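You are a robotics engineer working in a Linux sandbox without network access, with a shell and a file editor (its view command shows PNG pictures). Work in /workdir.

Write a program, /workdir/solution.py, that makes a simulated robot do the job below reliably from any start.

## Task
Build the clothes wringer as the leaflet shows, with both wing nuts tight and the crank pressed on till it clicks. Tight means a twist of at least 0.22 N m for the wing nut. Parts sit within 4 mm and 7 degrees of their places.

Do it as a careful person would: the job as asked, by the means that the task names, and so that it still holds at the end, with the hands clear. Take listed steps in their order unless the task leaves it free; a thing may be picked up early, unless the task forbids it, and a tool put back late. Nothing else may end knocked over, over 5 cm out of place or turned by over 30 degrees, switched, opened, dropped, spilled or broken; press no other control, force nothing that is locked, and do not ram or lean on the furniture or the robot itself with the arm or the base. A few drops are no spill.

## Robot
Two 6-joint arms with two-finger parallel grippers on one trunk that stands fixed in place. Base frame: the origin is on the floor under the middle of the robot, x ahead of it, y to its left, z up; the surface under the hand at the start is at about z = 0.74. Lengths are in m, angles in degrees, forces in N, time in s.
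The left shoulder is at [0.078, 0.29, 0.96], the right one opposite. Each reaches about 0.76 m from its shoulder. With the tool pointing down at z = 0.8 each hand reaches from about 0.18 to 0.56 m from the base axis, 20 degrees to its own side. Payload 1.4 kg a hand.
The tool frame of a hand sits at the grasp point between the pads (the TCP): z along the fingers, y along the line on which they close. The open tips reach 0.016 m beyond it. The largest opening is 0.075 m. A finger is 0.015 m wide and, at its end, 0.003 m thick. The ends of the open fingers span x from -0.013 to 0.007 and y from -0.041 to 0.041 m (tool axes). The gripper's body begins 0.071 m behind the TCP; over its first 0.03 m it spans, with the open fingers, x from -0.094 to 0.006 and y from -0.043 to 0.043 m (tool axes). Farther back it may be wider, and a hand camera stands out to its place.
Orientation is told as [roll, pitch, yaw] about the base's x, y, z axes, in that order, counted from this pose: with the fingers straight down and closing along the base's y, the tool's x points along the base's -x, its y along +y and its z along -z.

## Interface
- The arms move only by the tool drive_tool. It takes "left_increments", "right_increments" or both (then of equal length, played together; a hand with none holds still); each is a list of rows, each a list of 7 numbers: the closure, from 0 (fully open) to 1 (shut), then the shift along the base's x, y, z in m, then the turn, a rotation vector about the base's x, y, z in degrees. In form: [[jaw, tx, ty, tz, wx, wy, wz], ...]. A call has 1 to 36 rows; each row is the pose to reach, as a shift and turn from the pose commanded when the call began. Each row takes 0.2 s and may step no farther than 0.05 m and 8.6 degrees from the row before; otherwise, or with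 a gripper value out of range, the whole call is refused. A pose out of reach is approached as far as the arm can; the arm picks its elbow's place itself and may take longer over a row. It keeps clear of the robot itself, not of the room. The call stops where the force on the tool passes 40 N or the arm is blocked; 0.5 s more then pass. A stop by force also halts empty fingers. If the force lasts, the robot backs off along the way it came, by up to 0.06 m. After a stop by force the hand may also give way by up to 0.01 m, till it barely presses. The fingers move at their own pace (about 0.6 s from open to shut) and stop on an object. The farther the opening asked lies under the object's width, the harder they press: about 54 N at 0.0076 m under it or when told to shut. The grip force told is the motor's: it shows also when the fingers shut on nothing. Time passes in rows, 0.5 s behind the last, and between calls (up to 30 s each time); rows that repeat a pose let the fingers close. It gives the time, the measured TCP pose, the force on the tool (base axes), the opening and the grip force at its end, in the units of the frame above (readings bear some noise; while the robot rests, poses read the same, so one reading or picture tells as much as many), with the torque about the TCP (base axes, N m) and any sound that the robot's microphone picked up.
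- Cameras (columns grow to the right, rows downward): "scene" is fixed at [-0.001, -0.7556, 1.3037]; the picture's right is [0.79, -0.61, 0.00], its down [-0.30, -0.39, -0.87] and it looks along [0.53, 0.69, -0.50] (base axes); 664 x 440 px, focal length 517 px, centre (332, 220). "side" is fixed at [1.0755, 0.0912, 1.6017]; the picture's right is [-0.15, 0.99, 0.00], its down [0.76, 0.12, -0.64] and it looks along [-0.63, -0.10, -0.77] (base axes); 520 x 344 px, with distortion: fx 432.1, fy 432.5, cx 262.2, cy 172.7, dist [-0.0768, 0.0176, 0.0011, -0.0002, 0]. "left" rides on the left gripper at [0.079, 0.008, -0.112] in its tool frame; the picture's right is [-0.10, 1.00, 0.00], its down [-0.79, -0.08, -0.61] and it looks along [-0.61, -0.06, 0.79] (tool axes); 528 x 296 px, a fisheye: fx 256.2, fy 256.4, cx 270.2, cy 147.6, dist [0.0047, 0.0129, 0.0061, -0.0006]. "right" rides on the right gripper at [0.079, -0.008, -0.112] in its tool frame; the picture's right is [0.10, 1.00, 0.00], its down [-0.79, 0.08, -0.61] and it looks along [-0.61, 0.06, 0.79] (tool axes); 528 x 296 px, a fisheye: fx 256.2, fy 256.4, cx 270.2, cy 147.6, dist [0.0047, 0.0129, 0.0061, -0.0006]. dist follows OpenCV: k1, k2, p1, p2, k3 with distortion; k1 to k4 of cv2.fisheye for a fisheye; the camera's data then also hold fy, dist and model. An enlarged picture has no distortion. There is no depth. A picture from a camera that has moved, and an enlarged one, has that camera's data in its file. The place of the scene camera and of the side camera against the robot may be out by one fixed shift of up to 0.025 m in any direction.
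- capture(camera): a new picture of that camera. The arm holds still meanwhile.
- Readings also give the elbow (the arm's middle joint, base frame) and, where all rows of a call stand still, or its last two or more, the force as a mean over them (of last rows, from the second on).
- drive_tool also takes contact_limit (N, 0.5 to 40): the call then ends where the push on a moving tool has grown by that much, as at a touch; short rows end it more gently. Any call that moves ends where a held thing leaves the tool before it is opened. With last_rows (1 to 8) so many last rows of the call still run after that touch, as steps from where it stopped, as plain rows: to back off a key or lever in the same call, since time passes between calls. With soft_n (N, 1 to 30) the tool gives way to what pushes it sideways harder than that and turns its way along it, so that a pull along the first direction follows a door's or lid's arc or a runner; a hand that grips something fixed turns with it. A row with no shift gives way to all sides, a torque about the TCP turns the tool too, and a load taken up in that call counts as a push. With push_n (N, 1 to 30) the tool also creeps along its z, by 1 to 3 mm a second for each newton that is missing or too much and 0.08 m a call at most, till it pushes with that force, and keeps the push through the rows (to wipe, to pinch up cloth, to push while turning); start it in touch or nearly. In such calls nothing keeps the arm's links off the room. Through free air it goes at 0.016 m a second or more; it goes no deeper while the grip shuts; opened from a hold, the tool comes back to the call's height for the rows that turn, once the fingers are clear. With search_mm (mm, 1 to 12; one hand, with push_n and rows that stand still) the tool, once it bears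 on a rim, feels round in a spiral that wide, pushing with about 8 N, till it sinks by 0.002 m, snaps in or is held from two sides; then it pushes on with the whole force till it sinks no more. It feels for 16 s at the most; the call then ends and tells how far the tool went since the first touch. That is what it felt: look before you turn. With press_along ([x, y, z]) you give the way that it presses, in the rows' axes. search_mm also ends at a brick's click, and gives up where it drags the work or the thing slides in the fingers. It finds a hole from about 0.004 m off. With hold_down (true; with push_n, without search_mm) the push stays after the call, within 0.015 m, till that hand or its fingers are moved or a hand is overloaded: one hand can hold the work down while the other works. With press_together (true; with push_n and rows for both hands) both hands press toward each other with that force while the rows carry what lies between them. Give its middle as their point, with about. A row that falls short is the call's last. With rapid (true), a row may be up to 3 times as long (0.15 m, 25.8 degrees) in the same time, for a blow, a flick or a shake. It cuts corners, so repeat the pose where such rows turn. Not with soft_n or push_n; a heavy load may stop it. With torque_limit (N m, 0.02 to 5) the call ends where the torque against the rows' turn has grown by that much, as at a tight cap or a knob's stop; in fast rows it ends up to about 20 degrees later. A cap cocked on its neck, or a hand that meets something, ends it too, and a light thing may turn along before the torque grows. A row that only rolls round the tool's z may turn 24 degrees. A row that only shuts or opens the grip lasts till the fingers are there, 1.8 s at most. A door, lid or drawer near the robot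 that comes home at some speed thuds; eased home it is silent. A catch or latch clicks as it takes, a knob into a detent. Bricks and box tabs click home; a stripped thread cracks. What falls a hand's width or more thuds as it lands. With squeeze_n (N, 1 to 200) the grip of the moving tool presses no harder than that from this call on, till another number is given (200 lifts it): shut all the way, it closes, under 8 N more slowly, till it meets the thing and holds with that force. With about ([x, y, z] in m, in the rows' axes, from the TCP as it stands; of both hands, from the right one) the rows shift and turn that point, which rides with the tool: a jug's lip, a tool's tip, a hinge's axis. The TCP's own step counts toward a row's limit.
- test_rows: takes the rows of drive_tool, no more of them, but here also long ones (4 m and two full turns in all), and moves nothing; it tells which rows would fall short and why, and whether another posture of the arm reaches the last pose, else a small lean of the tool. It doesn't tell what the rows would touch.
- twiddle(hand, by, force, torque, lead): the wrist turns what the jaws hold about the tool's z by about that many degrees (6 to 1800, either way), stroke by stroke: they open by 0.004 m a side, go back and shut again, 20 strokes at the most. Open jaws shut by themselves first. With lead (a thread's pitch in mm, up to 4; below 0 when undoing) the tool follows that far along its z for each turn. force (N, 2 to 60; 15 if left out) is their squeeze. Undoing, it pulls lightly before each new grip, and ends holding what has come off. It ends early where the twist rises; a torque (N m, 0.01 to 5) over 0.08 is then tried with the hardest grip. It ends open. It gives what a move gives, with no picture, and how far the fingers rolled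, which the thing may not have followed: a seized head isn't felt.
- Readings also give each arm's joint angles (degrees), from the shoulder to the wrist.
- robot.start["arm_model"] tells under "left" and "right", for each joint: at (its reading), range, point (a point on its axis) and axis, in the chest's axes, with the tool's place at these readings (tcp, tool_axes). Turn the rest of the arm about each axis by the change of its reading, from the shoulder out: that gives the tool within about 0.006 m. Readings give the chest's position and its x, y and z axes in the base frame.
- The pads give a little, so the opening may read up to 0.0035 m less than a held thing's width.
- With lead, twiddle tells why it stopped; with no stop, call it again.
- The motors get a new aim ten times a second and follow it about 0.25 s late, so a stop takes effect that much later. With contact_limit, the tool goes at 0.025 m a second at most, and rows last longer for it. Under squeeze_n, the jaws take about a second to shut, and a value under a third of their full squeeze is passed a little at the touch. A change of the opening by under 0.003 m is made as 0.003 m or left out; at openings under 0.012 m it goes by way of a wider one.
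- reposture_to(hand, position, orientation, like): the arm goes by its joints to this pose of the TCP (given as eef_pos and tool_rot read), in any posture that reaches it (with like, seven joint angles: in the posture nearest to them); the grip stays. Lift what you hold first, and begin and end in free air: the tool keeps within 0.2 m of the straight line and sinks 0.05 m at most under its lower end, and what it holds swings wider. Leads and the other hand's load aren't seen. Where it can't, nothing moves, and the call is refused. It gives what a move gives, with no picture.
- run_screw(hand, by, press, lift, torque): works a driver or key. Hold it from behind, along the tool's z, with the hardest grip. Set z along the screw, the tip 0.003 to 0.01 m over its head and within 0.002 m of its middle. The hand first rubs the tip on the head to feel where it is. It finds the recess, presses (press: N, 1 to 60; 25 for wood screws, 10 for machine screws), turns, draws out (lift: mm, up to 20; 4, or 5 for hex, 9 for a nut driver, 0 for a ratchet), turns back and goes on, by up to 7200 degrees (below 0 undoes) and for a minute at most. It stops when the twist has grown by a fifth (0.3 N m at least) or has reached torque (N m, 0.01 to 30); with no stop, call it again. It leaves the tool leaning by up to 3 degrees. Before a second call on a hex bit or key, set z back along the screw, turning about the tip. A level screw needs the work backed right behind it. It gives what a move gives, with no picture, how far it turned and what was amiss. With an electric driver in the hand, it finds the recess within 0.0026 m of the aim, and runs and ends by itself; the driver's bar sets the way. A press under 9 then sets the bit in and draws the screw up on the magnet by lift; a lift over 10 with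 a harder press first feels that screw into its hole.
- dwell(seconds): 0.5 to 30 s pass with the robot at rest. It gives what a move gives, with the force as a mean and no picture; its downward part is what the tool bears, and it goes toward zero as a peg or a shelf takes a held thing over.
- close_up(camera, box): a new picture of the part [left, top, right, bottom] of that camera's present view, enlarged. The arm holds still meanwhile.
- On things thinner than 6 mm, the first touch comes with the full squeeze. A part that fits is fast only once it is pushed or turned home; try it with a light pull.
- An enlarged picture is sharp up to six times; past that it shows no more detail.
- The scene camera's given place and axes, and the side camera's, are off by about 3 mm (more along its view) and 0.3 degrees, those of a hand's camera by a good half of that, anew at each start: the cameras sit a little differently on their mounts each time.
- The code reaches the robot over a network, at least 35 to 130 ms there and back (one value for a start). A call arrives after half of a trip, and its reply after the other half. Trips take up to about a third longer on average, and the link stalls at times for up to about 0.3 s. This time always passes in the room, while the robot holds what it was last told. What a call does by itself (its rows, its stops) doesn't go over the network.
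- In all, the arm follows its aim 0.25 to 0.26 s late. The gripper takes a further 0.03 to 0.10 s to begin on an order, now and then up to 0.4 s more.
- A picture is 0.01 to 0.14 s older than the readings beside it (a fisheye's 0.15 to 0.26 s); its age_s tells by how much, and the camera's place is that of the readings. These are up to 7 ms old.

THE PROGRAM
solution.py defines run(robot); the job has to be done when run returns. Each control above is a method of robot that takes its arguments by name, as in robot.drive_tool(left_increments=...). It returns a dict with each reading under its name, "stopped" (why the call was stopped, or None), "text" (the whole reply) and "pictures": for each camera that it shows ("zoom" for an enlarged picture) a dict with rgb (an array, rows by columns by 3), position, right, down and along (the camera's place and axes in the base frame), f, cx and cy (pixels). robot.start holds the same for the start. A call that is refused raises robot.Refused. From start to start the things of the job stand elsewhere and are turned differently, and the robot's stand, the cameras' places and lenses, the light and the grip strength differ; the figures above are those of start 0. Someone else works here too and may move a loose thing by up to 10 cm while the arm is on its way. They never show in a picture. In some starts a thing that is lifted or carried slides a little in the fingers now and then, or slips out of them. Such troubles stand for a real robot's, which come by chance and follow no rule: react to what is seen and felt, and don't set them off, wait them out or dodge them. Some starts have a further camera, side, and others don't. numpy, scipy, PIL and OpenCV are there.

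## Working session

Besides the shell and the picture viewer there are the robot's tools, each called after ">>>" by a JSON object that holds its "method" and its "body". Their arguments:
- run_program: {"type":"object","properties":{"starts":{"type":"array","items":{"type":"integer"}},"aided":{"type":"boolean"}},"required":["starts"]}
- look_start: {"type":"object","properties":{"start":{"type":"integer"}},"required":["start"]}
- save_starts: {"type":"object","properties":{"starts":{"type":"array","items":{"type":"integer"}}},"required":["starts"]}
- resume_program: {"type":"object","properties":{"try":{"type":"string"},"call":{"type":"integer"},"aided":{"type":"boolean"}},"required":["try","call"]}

Start 0 reads:
time_s: 0.0
left_eef_pos: [0.2992, 0.1458, 0.9904]
left_tool_rot: [-0.5, 0.0, -0.3]
left_wrist_force: [-0.1, 0.4, 0.5]
left_torque: [0.01, -0.01, -0.03]
left_gripper_width: 0.075
left_finger_force: 0.1
left_joint angles: [28.4, 10.8, 0.0, 90.4, 78.6, 89.5, 28.1]
left_elbow: [0.1211, 0.2669, 1.219]
right_eef_pos: [0.3093, -0.1246, 0.99]
right_tool_rot: [0.5, -0.1, 0.2]
right_wrist_force: [-0.4, -0.6, -0.4]
right_torque: [0.02, -0.02, 0.02]
right_gripper_width: 0.075
right_finger_force: 0.1
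right_joint angles: [30.8, 15.1, 0.0, 85.2, 79.4, 89.6, 30.5]
right_elbow: [0.136, -0.2549, 1.2151]
chest position: [-0.0, -0.0, 0.9601]
chest axes: [[1.0, 0.0, 0.0], [0.0, 1.0, 0.0], [0.0, 0.0, 1.0]]
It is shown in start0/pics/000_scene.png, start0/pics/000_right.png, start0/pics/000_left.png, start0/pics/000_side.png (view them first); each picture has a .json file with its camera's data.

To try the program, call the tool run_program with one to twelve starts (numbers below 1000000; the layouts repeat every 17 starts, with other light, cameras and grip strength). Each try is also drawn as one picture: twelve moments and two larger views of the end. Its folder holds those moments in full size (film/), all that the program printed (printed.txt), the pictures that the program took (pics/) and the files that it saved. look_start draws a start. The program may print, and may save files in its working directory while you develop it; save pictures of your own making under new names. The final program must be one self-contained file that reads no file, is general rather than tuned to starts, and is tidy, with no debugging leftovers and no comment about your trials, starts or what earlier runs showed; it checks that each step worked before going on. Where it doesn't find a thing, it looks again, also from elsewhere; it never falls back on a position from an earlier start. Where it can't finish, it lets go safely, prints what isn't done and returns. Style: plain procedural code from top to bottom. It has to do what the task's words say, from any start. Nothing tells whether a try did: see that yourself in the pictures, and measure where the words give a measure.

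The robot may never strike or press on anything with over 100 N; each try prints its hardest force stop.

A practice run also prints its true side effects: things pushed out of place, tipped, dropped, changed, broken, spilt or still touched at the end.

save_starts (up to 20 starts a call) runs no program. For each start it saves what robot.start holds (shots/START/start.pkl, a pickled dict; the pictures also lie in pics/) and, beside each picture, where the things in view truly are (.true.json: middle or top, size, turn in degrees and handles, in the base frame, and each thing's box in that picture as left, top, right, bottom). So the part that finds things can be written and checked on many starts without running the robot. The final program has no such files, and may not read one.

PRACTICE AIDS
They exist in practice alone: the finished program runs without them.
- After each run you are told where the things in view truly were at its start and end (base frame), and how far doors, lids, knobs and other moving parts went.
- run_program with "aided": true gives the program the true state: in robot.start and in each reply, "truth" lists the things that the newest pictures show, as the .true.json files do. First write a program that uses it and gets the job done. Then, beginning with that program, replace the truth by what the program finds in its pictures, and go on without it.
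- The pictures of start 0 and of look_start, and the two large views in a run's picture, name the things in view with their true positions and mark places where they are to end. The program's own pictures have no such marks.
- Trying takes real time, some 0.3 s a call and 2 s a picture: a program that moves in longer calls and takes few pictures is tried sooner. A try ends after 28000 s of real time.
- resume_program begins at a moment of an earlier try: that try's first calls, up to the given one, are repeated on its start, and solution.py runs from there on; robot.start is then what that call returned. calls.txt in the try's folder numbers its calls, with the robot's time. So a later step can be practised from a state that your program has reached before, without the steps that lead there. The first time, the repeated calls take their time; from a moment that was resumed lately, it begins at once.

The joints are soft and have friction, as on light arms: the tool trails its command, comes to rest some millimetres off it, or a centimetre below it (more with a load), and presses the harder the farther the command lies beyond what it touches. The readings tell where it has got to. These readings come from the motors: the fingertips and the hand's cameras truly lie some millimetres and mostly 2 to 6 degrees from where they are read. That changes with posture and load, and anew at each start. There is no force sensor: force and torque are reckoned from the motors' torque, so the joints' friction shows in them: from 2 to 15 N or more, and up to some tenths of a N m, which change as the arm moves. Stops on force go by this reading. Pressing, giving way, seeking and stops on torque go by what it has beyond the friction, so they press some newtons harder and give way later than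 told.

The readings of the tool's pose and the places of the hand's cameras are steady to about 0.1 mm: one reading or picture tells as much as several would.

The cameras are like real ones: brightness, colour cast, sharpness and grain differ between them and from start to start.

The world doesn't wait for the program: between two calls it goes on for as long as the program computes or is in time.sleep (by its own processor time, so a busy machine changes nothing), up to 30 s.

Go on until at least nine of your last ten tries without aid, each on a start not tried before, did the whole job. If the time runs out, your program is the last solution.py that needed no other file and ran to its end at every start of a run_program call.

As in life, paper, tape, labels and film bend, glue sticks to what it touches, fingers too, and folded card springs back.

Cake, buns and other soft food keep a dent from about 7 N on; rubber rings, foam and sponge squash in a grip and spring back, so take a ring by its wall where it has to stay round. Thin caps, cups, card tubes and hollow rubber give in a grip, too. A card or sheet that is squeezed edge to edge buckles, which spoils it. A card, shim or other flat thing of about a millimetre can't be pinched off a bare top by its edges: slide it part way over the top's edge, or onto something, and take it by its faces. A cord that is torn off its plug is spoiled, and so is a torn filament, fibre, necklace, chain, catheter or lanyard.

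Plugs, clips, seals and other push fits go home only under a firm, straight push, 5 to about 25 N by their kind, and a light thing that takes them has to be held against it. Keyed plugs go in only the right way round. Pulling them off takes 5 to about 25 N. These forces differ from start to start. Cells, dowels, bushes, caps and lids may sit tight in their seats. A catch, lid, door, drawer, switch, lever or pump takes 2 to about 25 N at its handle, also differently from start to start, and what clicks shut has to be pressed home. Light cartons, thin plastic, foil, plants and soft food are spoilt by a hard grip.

```bash
cd /workdir; ls -laR . | head -60; cat start0/pics/*.json; nproc; python3 -c "import cv2, scipy, numpy; print(cv2.__version__, scipy.__version__, numpy.__version__)"
```

```text
.:
total 16
drwxr-xr-x  4 agent agent 4096 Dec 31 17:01 .
drwxr-xr-x 22 root  root  4096 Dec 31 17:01 ..
drwxr-xr-x  2 agent agent 4096 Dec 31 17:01 pics
drwxr-xr-x  3 agent agent 4096 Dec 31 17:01 start0

./pics:
total 8
drwxr-xr-x 2 agent agent 4096 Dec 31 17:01 .
drwxr-xr-x 4 agent agent 4096 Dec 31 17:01 ..

./start0:
total 12
drwxr-xr-x 3 agent agent 4096 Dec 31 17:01 .
drwxr-xr-x 4 agent agent 4096 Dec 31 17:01 ..
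drwxr-xr-x 2 agent agent 4096 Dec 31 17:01 pics

./start0/pics:
total 1356
drwxr-xr-x 2 agent agent   4096 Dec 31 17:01 .
drwxr-xr-x 3 agent agent   4096 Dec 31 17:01 ..
-rw-r--r-- 1 agent agent    274 Jan  1  1970 000_left.json
-rw-r--r-- 1 agent agent 277959 Jan  1  1970 000_left.png
-rw-r--r-- 1 agent agent    273 Jan  1  1970 000_right.json
-rw-r--r-- 1 agent agent 296567 Jan  1  1970 000_right.png
-rw-r--r-- 1 agent agent    197 Jan  1  1970 000_scene.json
-rw-r--r-- 1 agent agent 488182 Jan  1  1970 000_scene.png
-rw-r--r-- 1 agent agent    276 Jan  1  1970 000_side.json
-rw-r--r-- 1 agent agent 292615 Jan  1  1970 000_side.png
{"position": [0.2207, 0.155, 1.102], "right": [0.1028, 0.9947, -0.0081], "down": [0.7868, -0.0762, 0.6126], "along": [0.6087, -0.0693, -0.7904], "f": 256.2, "cx": 270.2, "cy": 147.6, "fy": 256.4, "dist": [0.0047, 0.0129, 0.0061, -0.0006], "model": "fisheye", "age_s": 0.229}{"position": [0.2302, -0.1336, 1.1026], "right": [-0.1011, 0.9949, 0.0089], "down": [0.7858, 0.0744, 0.6141], "along": [0.6102, 0.0692, -0.7893], "f": 256.2, "cx": 270.2, "cy": 147.6, "fy": 256.4, "dist": [0.0047, 0.0129, 0.0061, -0.0006], "model": "fisheye", "age_s": 0.2}{"position": [-0.001, -0.7556, 1.3037], "right": [0.7942, -0.6076, 0.0], "down": [-0.3009, -0.3933, -0.8688], "along": [0.5279, 0.69, -0.4952], "f": 517.0, "cx": 332.0, "cy": 220.0, "age_s": 0.056}{"position": [1.0755, 0.0912, 1.6017], "right": [-0.153, 0.9882, 0.0], "down": [0.7615, 0.1179, -0.6374], "along": [-0.6299, -0.0975, -0.7705], "f": 432.1, "cx": 262.2, "cy": 172.7, "fy": 432.5, "dist": [-0.0768, 0.0176, 0.0011, -0.0002, 0], "model": "radial", "age_s": 0.101}2
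4.12.0 1.16.1 2.3.5
```

View /workdir/start0/pics/000_scene.png

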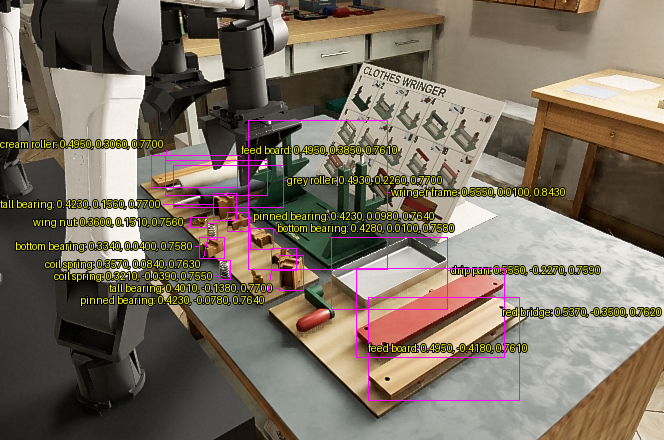

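View /workdir/start0/pics/000_side.png

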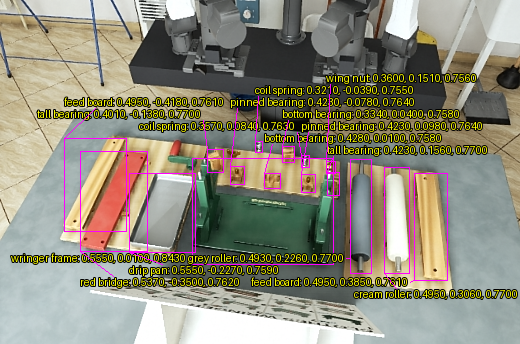

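View /workdir/start0/pics/000_left.png

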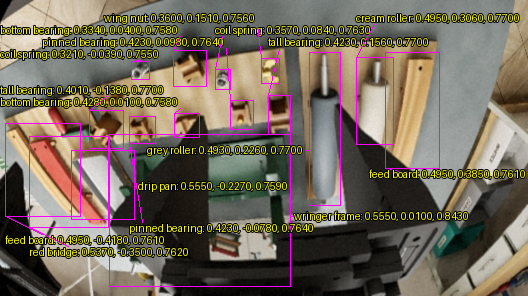

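View /workdir/start0/pics/000_right.png

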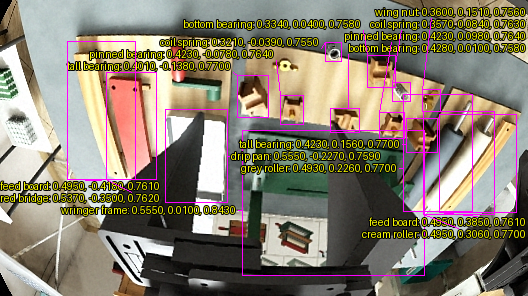

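>>> {"method": "save_starts", "body": {"starts": [0,1,2,3,4,5,6,7,8,9,10,11,12,13,14,15,16]}}

```text
shots/0: start.pkl, pics/000_scene.true.json, pics/000_right.true.json, pics/000_left.true.json, pics/000_side.true.json
shots/1: start.pkl, pics/000_scene.true.json, pics/000_right.true.json, pics/000_left.true.json, pics/000_side.true.json
shots/2: start.pkl, pics/000_scene.true.json, pics/000_right.true.json, pics/000_left.true.json, pics/000_side.true.json
shots/3: start.pkl, pics/000_scene.true.json, pics/000_right.true.json, pics/000_left.true.json, pics/000_side.true.json
shots/4: start.pkl, pics/000_scene.true.json, pics/000_right.true.json, pics/000_left.true.json, pics/000_side.true.json
shots/5: start.pkl, pics/000_scene.true.json, pics/000_right.true.json, pics/000_left.true.json, pics/000_side.true.json
shots/6: start.pkl, pics/000_scene.true.json, pics/000_right.true.json, pics/000_left.true.json, pics/000_side.true.json
shots/7: start.pkl, pics/000_scene.true.json, pics/000_right.true.json, pics/000_left.true.json, pics/000_side.true.json
shots/8: start.pkl, pics/000_scene.true.json, pics/000_right.true.json, pics/000_left.true.json, pics/000_side.true.json
shots/9: start.pkl, pics/000_scene.true.json, pics/000_right.true.json, pics/000_left.true.json, pics/000_side.true.json
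shots/10: start.pkl, pics/000_scene.true.json, pics/000_right.true.json, pics/000_left.true.json, pics/000_side.true.json
shots/11: start.pkl, pics/000_scene.true.json, pics/000_right.true.json, pics/000_left.true.json, pics/000_side.true.json
shots/12: start.pkl, pics/000_scene.true.json, pics/000_right.true.json, pics/000_left.true.json, pics/000_side.true.json
shots/13: start.pkl, pics/000_scene.true.json, pics/000_right.true.json, pics/000_left.true.json, pics/000_side.true.json
shots/14: start.pkl, pics/000_scene.true.json, pics/000_right.true.json, pics/000_left.true.json, pics/000_side.true.json
shots/15: start.pkl, pics/000_scene.true.json, pics/000_right.true.json, pics/000_left.true.json, pics/000_side.true.json
shots/16: start.pkl, pics/000_scene.true.json, pics/000_right.true.json, pics/000_left.true.json, pics/000_side.true.json
```

```bash
cd /workdir; cat > solution.py <<'EOF'
import pickle
def run(robot):
    print({k:v for k,v in robot.start.items() if k!='pictures'})
    r = robot.close_up(camera="scene", box=[320,55,510,245])
    print(r['text'])
    print({k:(v if k!='rgb' else v.shape) for k,v in r['pictures']['zoom'].items()})
    for b in ([340,55,440,135],[400,70,510,150],[330,110,430,190],[390,120,500,200],[330,160,480,240],[230,110,400,280],[180,180,320,300],[260,230,530,420],[140,140,290,220]):
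        r = robot.close_up(camera="scene", box=b)
    for b in ([180,150,345,275],[190,135,345,200],[60,130,200,260],[340,155,460,290]):
        r = robot.close_up(camera="side", box=b)
EOF
```

```text
(no output)
```

>>> {"method": "run_program", "body": {"starts": [0], "aided": true}}

```text
start 0: the program ran to its end; ended at 2 s after 14 calls; force stops 0; side effects: none; picture: runs/002_start0/film.png
truly, at the start (base frame, m): wringer frame middle [0.555, 0.01, 0.843], turned -90.0 degrees; drip pan middle [0.555, -0.227, 0.759], turned 0.0 degrees; bottom bearing middle [0.428, 0.01, 0.758], turned 2.0 degrees; tall bearing middle [0.423, 0.156, 0.77], turned -90.0 degrees; pinned bearing middle [0.423, 0.098, 0.764], turned -90.0 degrees; coil spring middle [0.357, 0.084, 0.763], turned -55.0 degrees; feed board middle [0.495, 0.385, 0.761], turned 0.0 degrees; bottom bearing middle [0.334, 0.04, 0.758], turned -77.0 degrees; tall bearing middle [0.401, -0.138, 0.77], turned -56.0 degrees; pinned bearing middle [0.423, -0.078, 0.764], turned -90.0 degrees; coil spring middle [0.321, -0.039, 0.755], turned 87.0 degrees; feed board middle [0.495, -0.418, 0.761], turned 0.0 degrees; grey roller middle [0.493, 0.226, 0.77], turned -90.0 degrees; cream roller middle [0.495, 0.306, 0.77], turned -90.0 degrees; red bridge middle [0.537, -0.35, 0.762], turned -1.0 degrees; wing nut middle [0.36, 0.151, 0.756], turned -177.0 degrees
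truly, at the end (base frame, m): wringer frame middle [0.555, 0.01, 0.843], turned -90.0 degrees; drip pan middle [0.555, -0.227, 0.759], turned 0.0 degrees; bottom bearing middle [0.428, 0.01, 0.758], turned 2.0 degrees; tall bearing middle [0.423, 0.156, 0.77], turned -90.0 degrees; pinned bearing middle [0.423, 0.098, 0.764], turned -90.0 degrees; coil spring middle [0.357, 0.084, 0.763], turned -55.0 degrees; feed board middle [0.495, 0.385, 0.761], turned 0.0 degrees; bottom bearing middle [0.334, 0.04, 0.758], turned -77.0 degrees; tall bearing middle [0.401, -0.138, 0.77], turned -56.0 degrees; pinned bearing middle [0.423, -0.078, 0.764], turned -90.0 degrees; coil spring middle [0.321, -0.039, 0.755], turned 87.0 degrees; feed board middle [0.495, -0.418, 0.761], turned 0.0 degrees; grey roller middle [0.493, 0.226, 0.77], turned -90.0 degrees; cream roller middle [0.495, 0.306, 0.77], turned -90.0 degrees; red bridge middle [0.537, -0.35, 0.762], turned -1.0 degrees; wing nut middle [0.36, 0.151, 0.756], turned -177.0 degrees
 'foot_top_z': [0.74, 0.771]}, {'name': 'feed board', 'centre': [0.495, -0.418, 0.761], 'size': [0.28, 0.046, 0.01], 'yaw': 0.0, 'tilt': 0, 'foot_top_z': [0.756, 0.766]}, {'name': 'grey roller', 'centre': [0.493, 0.226, 0.77], 'size': [0.044, 0.044, 0.312], 'yaw': -90.0, 'tilt': 90, 'foot_top_z': [0.747, 0.793]}, {'name': 'cream roller', 'centre': [0.495, 0.306, 0.77], 'size': [0.044, 0.044, 0.284], 'yaw': -90.0, 'tilt': 90, 'foot_top_z': [0.747, 0.793]}, {'name': 'red bridge', 'centre': [0.537, -0.35, 0.762], 'size': [0.28, 0.056, 0.012], 'yaw': -1.0, 'tilt': 0, 'foot_top_z': [0.756, 0.768]}, {'name': 'wing nut', 'centre': [0.36, 0.151, 0.756], 'size': [0.036, 0.016, 0.021], 'yaw': -177.0, 'tilt': 90, 'foot_top_z': [0.748, 0.764]}], 'arm_model':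 {'left': {'at': [28.36, 10.81, 0.0, 90.37, 78.6, 89.52, 28.08], 'range': [[-148.0, 173.0], [-88.0, 118.0], [0.0, 0.0], [2.0, 175.0], [-88.0, 88.0], [2.0, 178.0], [-118.0, 118.0]], 'point': [[0.06, 0.3, -0.0409], [0.0776, 0.2905, 0.0], [0.0776, 0.2905, 0.0], [0.1211, 0.267, 0.2593], [0.3429, 0.1473, 0.2707], [0.3779, 0.1284, 0.1969], [0.3431, 0.1468, 0.1614]], 'axis': [[0.0, 0.0, -1.0], [0.475, 0.88, 0.0], [0.0, 0.0, 0.0], [0.475, 0.88, 0.0], [0.475, 0.88, 0.0], [0.88, -0.475, 0.0039], [0.0005, 0.0092, 1.0]], 'slides': [False, False, False, False, False, False, False], 'tcp': [0.2991, 0.1458, 0.0304], 'tool_axes': [[-1.0, 0.0048, 0.0005], [0.0048, 0.9999, -0.0092], [-0.0005, -0.0092, -1.0]]}, 'right': {'at': [30.76, 15.11, 0.0, 85.15, 79.42, 89.63, 30.52], 'range': [[-148.0, 173.0], [-88.0, 118.0], [0.0, 0.0], [2.0, 175.0], [-88.0, 88.0], [2.0, 178.0], [-118.0, 118.0]], 'point': [[0.06, -0.3, -0.0409], [0.0772, -0.2897, 0.0], [0.0772, -0.2897, 0.0], [0.1363, -0.2546, 0.2549], [0.3527, -0.1258, 0.2703], [0.387, -0.1054, 0.1965], [0.3531, -0.1253, 0.161]], 'axis': [[0.0, 0.0, 1.0], [-0.5115, 0.8593, 0.0], [0.0, 0.0, 0.0], [-0.5115, 0.8593, 0.0], [-0.5115, 0.8593, 0.0], [-0.8593, -0.5115, -0.0055], [0.0014, 0.0083, -1.0]], 'slides': [False, False, False, False, False, False, False], 'tcp': [0.3092, -0.1244, 0.0299], 'tool_axes': [[-1.0, -0.0043, -0.0015], [-0.0043, 1.0, 0.0083], [0.0014, 0.0083, -1.0]]}}}
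2.32 times; it has an f, cx and cy of its own
{'position': array([-1.0000e-03, -7.5560e-01,  1.3037e+00]), 'right': array([ 0.7942, -0.6076,  0.    ]), 'down': array([-0.3009, -0.3933, -0.8688]), 'along': array([ 0.5279,  0.69  , -0.4952]), 'f': 1197.2, 'cx': 139.8, 'cy': 382.1, 'age_s': 0.059, 'rgb': (440, 664, 3)}
```

```bash
cd /workdir; ls runs runs/002_start0 runs/002_start0/*; cat runs/002_start0/printed.txt | head -c 5000; echo; cat shots/0/pics/000_scene.true.json
```

```text
runs/002_start0/calls.txt
runs/002_start0/film.png
runs/002_start0/printed.txt
runs/002_start0/solution.py

runs:
002_start0

runs/002_start0:
calls.txt
film
film.png
pics
printed.txt
solution.py

runs/002_start0/film:
00_0s.png
01_0s.png
02_0s.png
03_0s.png
04_0s.png
05_0s.png
06_2s.png
07_2s.png
08_2s.png
09_2s.png
10_2s.png
11_2s.png

runs/002_start0/pics:
000_left.json
000_left.png
000_right.json
000_right.png
000_scene.json
000_scene.png
000_side.json
000_side.png
001_zoom.json
001_zoom.png
002_zoom.json
002_zoom.png
003_zoom.json
003_zoom.png
004_zoom.json
004_zoom.png
005_zoom.json
005_zoom.png
006_zoom.json
006_zoom.png
007_zoom.json
007_zoom.png
008_zoom.json
008_zoom.png
009_zoom.json
009_zoom.png
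010_zoom.json
010_zoom.png
011_zoom.json
011_zoom.png
012_zoom.json
012_zoom.png
013_zoom.json
013_zoom.png
014_zoom.json
014_zoom.png
{'stopped': None, 'text': 'time_s: 0.0\nleft_eef_pos: [0.2992, 0.1458, 0.9904]\nleft_tool_rot: [-0.5, 0.0, -0.3]\nleft_wrist_force: [-0.1, 0.4, 0.5]\nleft_torque: [0.01, -0.01, -0.03]\nleft_gripper_width: 0.075\nleft_finger_force: 0.1\nleft_joint angles: [28.4, 10.8, 0.0, 90.4, 78.6, 89.5, 28.1]\nleft_elbow: [0.1211, 0.2669, 1.219]\nright_eef_pos: [0.3093, -0.1246, 0.99]\nright_tool_rot: [0.5, -0.1, 0.2]\nright_wrist_force: [-0.4, -0.6, -0.4]\nright_torque: [0.02, -0.02, 0.02]\nright_gripper_width: 0.075\nright_finger_force: 0.1\nright_joint angles: [30.8, 15.1, 0.0, 85.2, 79.4, 89.6, 30.5]\nright_elbow: [0.136, -0.2549, 1.2151]\nchest position: [-0.0, -0.0, 0.9601]\nchest axes: [[1.0, 0.0, 0.0], [0.0, 1.0, 0.0], [0.0, 0.0, 1.0]]', 'time_s': 0.0, 'left_eef_pos': [0.2992, 0.1458, 0.9904], 'left_tool_rot': [-0.5, 0.0, -0.3], 'left_wrist_force': [-0.1, 0.4, 0.5], 'left_torque': [0.01, -0.01, -0.03], 'left_gripper_width': 0.075, 'left_finger_force': 0.1, 'left_joint angles': [28.4, 10.8, 0.0, 90.4, 78.6, 89.5, 28.1], 'left_elbow': [0.1211, 0.2669, 1.219], 'right_eef_pos': [0.3093, -0.1246, 0.99], 'right_tool_rot': [0.5, -0.1, 0.2], 'right_wrist_force': [-0.4, -0.6, -0.4], 'right_torque': [0.02, -0.02, 0.02], 'right_gripper_width': 0.075, 'right_finger_force': 0.1, 'right_joint angles': [30.8, 15.1, 0.0, 85.2, 79.4, 89.6, 30.5], 'right_elbow': [0.136, -0.2549, 1.2151], 'chest position': [-0.0, -0.0, 0.9601], 'chest axes': [[1.0, 0.0, 0.0], [0.0, 1.0, 0.0], [0.0, 0.0, 1.0]], 'truth': [{'name': 'wringer frame', 'centre': [0.555, 0.01, 0.843], 'size': [0.3, 0.15, 0.206], 'yaw': -90.0, 'tilt': 0, 'foot_top_z': [0.74, 0.946]}, {'name': 'drip pan',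 'centre': [0.555, -0.227, 0.759], 'size': [0.2, 0.1, 0.022], 'yaw': 0.0, 'tilt': 0, 'foot_top_z': [0.748, 0.77]}, {'name': 'bottom bearing', 'centre': [0.428, 0.01, 0.758], 'size': [0.027, 0.038, 0.02], 'yaw': 2.0, 'tilt': 0, 'foot_top_z': [0.748, 0.768]}, {'name': 'tall bearing', 'centre': [0.423, 0.156, 0.77], 'size': [0.027, 0.038, 0.045], 'yaw': -90.0, 'tilt': 0, 'foot_top_z': [0.748, 0.793]}, {'name': 'pinned bearing', 'centre': [0.423, 0.098, 0.764], 'size': [0.027, 0.038, 0.032], 'yaw': -90.0, 'tilt': 0, 'foot_top_z': [0.748, 0.78]}, {'name': 'coil spring', 'centre': [0.357, 0.084, 0.763], 'size': [0.017, 0.017, 0.031], 'yaw': -55.0, 'tilt': 0, 'foot_top_z': [0.748, 0.779]}, {'name': 'feed board', 'centre': [0.495, 0.385, 0.761], 'size': [0.28, 0.046, 0.01], 'yaw': 0.0, 'tilt': 0, 'foot_top_z': [0.756, 0.766]}, {'name': 'bottom bearing', 'centre': [0.334, 0.04, 0.758], 'size': [0.027, 0.038, 0.02], 'yaw': -77.0, 'tilt': 0, 'foot_top_z': [0.748, 0.768]}, {'name': 'tall bearing', 'centre': [0.401, -0.138, 0.77], 'size': [0.027, 0.038, 0.045], 'yaw': -56.0, 'tilt': 0, 'foot_top_z': [0.748, 0.793]}, {'name': 'pinned bearing', 'centre': [0.423, -0.078, 0.764], 'size': [0.027, 0.038, 0.032], 'yaw': -90.0, 'tilt': 0, 'foot_top_z': [0.748, 0.78]}, {'name': 'coil spring', 'centre': [0.321, -0.039, 0.755], 'size': [0.017, 0.017, 0.031], 'yaw': 87.0, 'tilt': 0, 'foot_top_z': [0.74, 0.771]}, {'name': 'feed board', 'centre': [0.495, -0.418, 0.761], 'size': [0.28, 0.046, 0.01], 'yaw': 0.0, 'tilt': 0, 'foot_top_z': [0.756, 0.766]}, {'name': 'grey roller', 'centre': [0.493, 0.226, 0.77], 'size': [0.044, 0.044, 0.312], 'yaw': -90.0, 'tilt': 90, 'foot_top_z': [0.747, 0.793]}, {'name': 'cream roller', 'centre': [0.495, 0.306, 0.77], 'size': [0.044, 0.044, 0.284], 'yaw': -90.0, 'tilt':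 90, 'foot_top_z': [0.747, 0.793]}, {'name': 'red bridge', 'centre': [0.537, -0.35, 0.762], 'size': [0.28, 0.056, 0.012], 'yaw': -1.0, 'tilt': 0, 'foot_top_z': [0.756, 0.768]}, {'name': 'wing nut', 'centre': [0.36, 0.151, 0.756], 'size': [0.036, 0.016, 0.021], 'yaw': -177.0, 'tilt': 90, 'foot_top_z': [0.748, 0.764]}], 'arm_model': {'left': {'at': [28.36, 10.81, 0.0, 90.37, 78.6, 89.52, 28.08], 'range': [[-148.0, 173.0], [-88.0, 118.0], [0.0, 0.0], [2.0, 175.0], [-88.0, 88.0], [2.0, 178.0], [-118.0, 118.0]], 'point': [[0.06, 0.3, -0.0409], [0.0776, 0.2905, 0.0], [0.0776, 0.2905, 0.0], [0.1211, 0.267, 0.2593], [0.3429, 0.1473, 0.2707], [0.3779, 0.1284, 0.1969], [0.3431, 0.1468, 0.1614]], 'axis': [[0.0, 0.0, -1.0], [0.475, 0.88, 0.0], [0.0, 0.0, 0.0], [0.475, 0.88, 0.0], [0.475, 0.88, 0.0], [0.88, -0.475, 0.0039], [0.0005, 0.0092, 1.0]], 'slides': [False, False, False, False, False, False, False], 'tcp': [0.2991, 0.1458, 0.0304], 'tool_axes': [[-1.0, 0.0048, 0.0005], [0.0048, 0.9999, -0.0092], [-0.0005, -0.0092, -1.0]]}, 'right': {'at': [30.76, 15.11, 0.0, 85.15, 79.42, 89.63, 30.52], 'range': [[-148.0, 173.0], [-88.0, 118.0], [0.0, 0.0], [2.0, 175.0], [-88.0, 88.0], [2.0, 178.0], [-118.0, 118.0]], 'point': [[0.06, -0.3, -0.0409], [0.0772, -0.2897, 0.0], [0.0772, -0.2897, 0.0], [0.1363, -0.2546, 0.2549], [0.3527, -0.1258, 0.2703], [0.387, -0.1054, 0.1965], [0.3531, -0.1253, 0.161]], 'axis': [[0.0, 0.0, 1.0], [-0.5115, 0.8593, 0.0], [0.0, 0.0, 0.0], [-0.5115, 0.8593, 0.0], [-0.5115, 0.8593, 0.0], [-0.8593, -0.
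{"time_s": 0.0, "things": [{"name": "wringer frame", "centre": [0.555, 0.01, 0.843], "size": [0.3, 0.15, 0.206], "yaw": -90.0, "tilt": 0, "foot_top_z": [0.74, 0.946], "box": [248, 120, 387, 269]}, {"name": "drip pan", "centre": [0.555, -0.227, 0.759], "size": [0.2, 0.1, 0.022], "yaw": 0.0, "tilt": 0, "foot_top_z": [0.748, 0.77], "box": [331, 237, 447, 309]}, {"name": "bottom bearing", "centre": [0.428, 0.01, 0.758], "size": [0.027, 0.038, 0.02], "yaw": 2.0, "tilt": 0, "foot_top_z": [0.748, 0.768], "box": [250, 228, 273, 249]}, {"name": "tall bearing", "centre": [0.423, 0.156, 0.77], "size": [0.027, 0.038, 0.045], "yaw": -90.0, "tilt": 0, "foot_top_z": [0.748, 0.793], "box": [213, 193, 236, 220]}, {"name": "pinned bearing", "centre": [0.423, 0.098, 0.764], "size": [0.027, 0.038, 0.032], "yaw": -90.0, "tilt": 0, "foot_top_z": [0.748, 0.78], "box": [227, 212, 249, 231]}, {"name": "coil spring", "centre": [0.357, 0.084, 0.763], "size": [0.017, 0.017, 0.031], "yaw": -55.0, "tilt": 0, "foot_top_z": [0.748, 0.779], "box": [207, 223, 217, 239]}, {"name": "feed board", "centre": [0.495, 0.385, 0.761], "size": [0.28, 0.046, 0.01], "yaw": 0.0, "tilt": 0, "foot_top_z": [0.756, 0.766], "box": [151, 155, 237, 187]}, {"name": "bottom bearing", "centre": [0.334, 0.04, 0.758], "size": [0.027, 0.038, 0.02], "yaw": -77.0, "tilt": 0, "foot_top_z": [0.748, 0.768], "box": [199, 237, 224, 258]}, {"name": "tall bearing", "centre": [0.401, -0.138, 0.77], "size": [0.027, 0.038, 0.045], "yaw": -56.0, "tilt": 0, "foot_top_z": [0.748, 0.793], "box": [279, 255, 303, 290]}, {"name": "pinned bearing", "centre": [0.423, -0.078, 0.764], "size": [0.027, 0.038, 0.032], "yaw": -90.0, "tilt": 0, "foot_top_z": [0.748, 0.78], "box": [271, 248, 296, 270]}, {"name": "coil spring", "centre": [0.321, -0.039, 0.755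], "size": [0.017, 0.017, 0.031], "yaw": 87.0, "tilt": 0, "foot_top_z": [0.74, 0.771], "box": [219, 260, 230, 279]}, {"name": "feed board", "centre": [0.495, -0.418, 0.761], "size": [0.28, 0.046, 0.01], "yaw": 0.0, "tilt": 0, "foot_top_z": [0.756, 0.766], "box": [368, 297, 519, 400]}, {"name": "grey roller", "centre": [0.493, 0.226, 0.77], "size": [0.044, 0.044, 0.312], "yaw": -90.0, "tilt": 90, "foot_top_z": [0.747, 0.793], "box": [173, 165, 283, 207]}, {"name": "cream roller", "centre": [0.495, 0.306, 0.77], "size": [0.044, 0.044, 0.284], "yaw": -90.0, "tilt": 90, "foot_top_z": [0.747, 0.793], "box": [165, 160, 267, 195]}, {"name": "red bridge", "centre": [0.537, -0.35, 0.762], "size": [0.28, 0.056, 0.012], "yaw": -1.0, "tilt": 0, "foot_top_z": [0.756, 0.768], "box": [356, 268, 504, 357]}, {"name": "wing nut", "centre": [0.36, 0.151, 0.756], "size": [0.036, 0.016, 0.021], "yaw": -177.0, "tilt": 90, "foot_top_z": [0.748, 0.764], "box": [190, 217, 207, 227]}]}
```

View /workdir/runs/002_start0/pics/001_zoom.png

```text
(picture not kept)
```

View /workdir/runs/002_start0/pics/002_zoom.png

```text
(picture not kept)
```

View /workdir/runs/002_start0/pics/003_zoom.png

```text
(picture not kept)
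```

View /workdir/runs/002_start0/pics/005_zoom.png

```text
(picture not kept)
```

View /workdir/runs/002_start0/pics/007_zoom.png

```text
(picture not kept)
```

View /workdir/runs/002_start0/pics/011_zoom.png

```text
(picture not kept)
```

View /workdir/runs/002_start0/pics/008_zoom.png

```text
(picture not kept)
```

View /workdir/runs/002_start0/pics/009_zoom.png

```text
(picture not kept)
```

View /workdir/runs/002_start0/pics/006_zoom.png

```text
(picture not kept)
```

View /workdir/runs/002_start0/pics/012_zoom.png

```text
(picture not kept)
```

View /workdir/runs/002_start0/pics/013_zoom.png

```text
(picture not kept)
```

View /workdir/runs/002_start0/pics/014_zoom.png

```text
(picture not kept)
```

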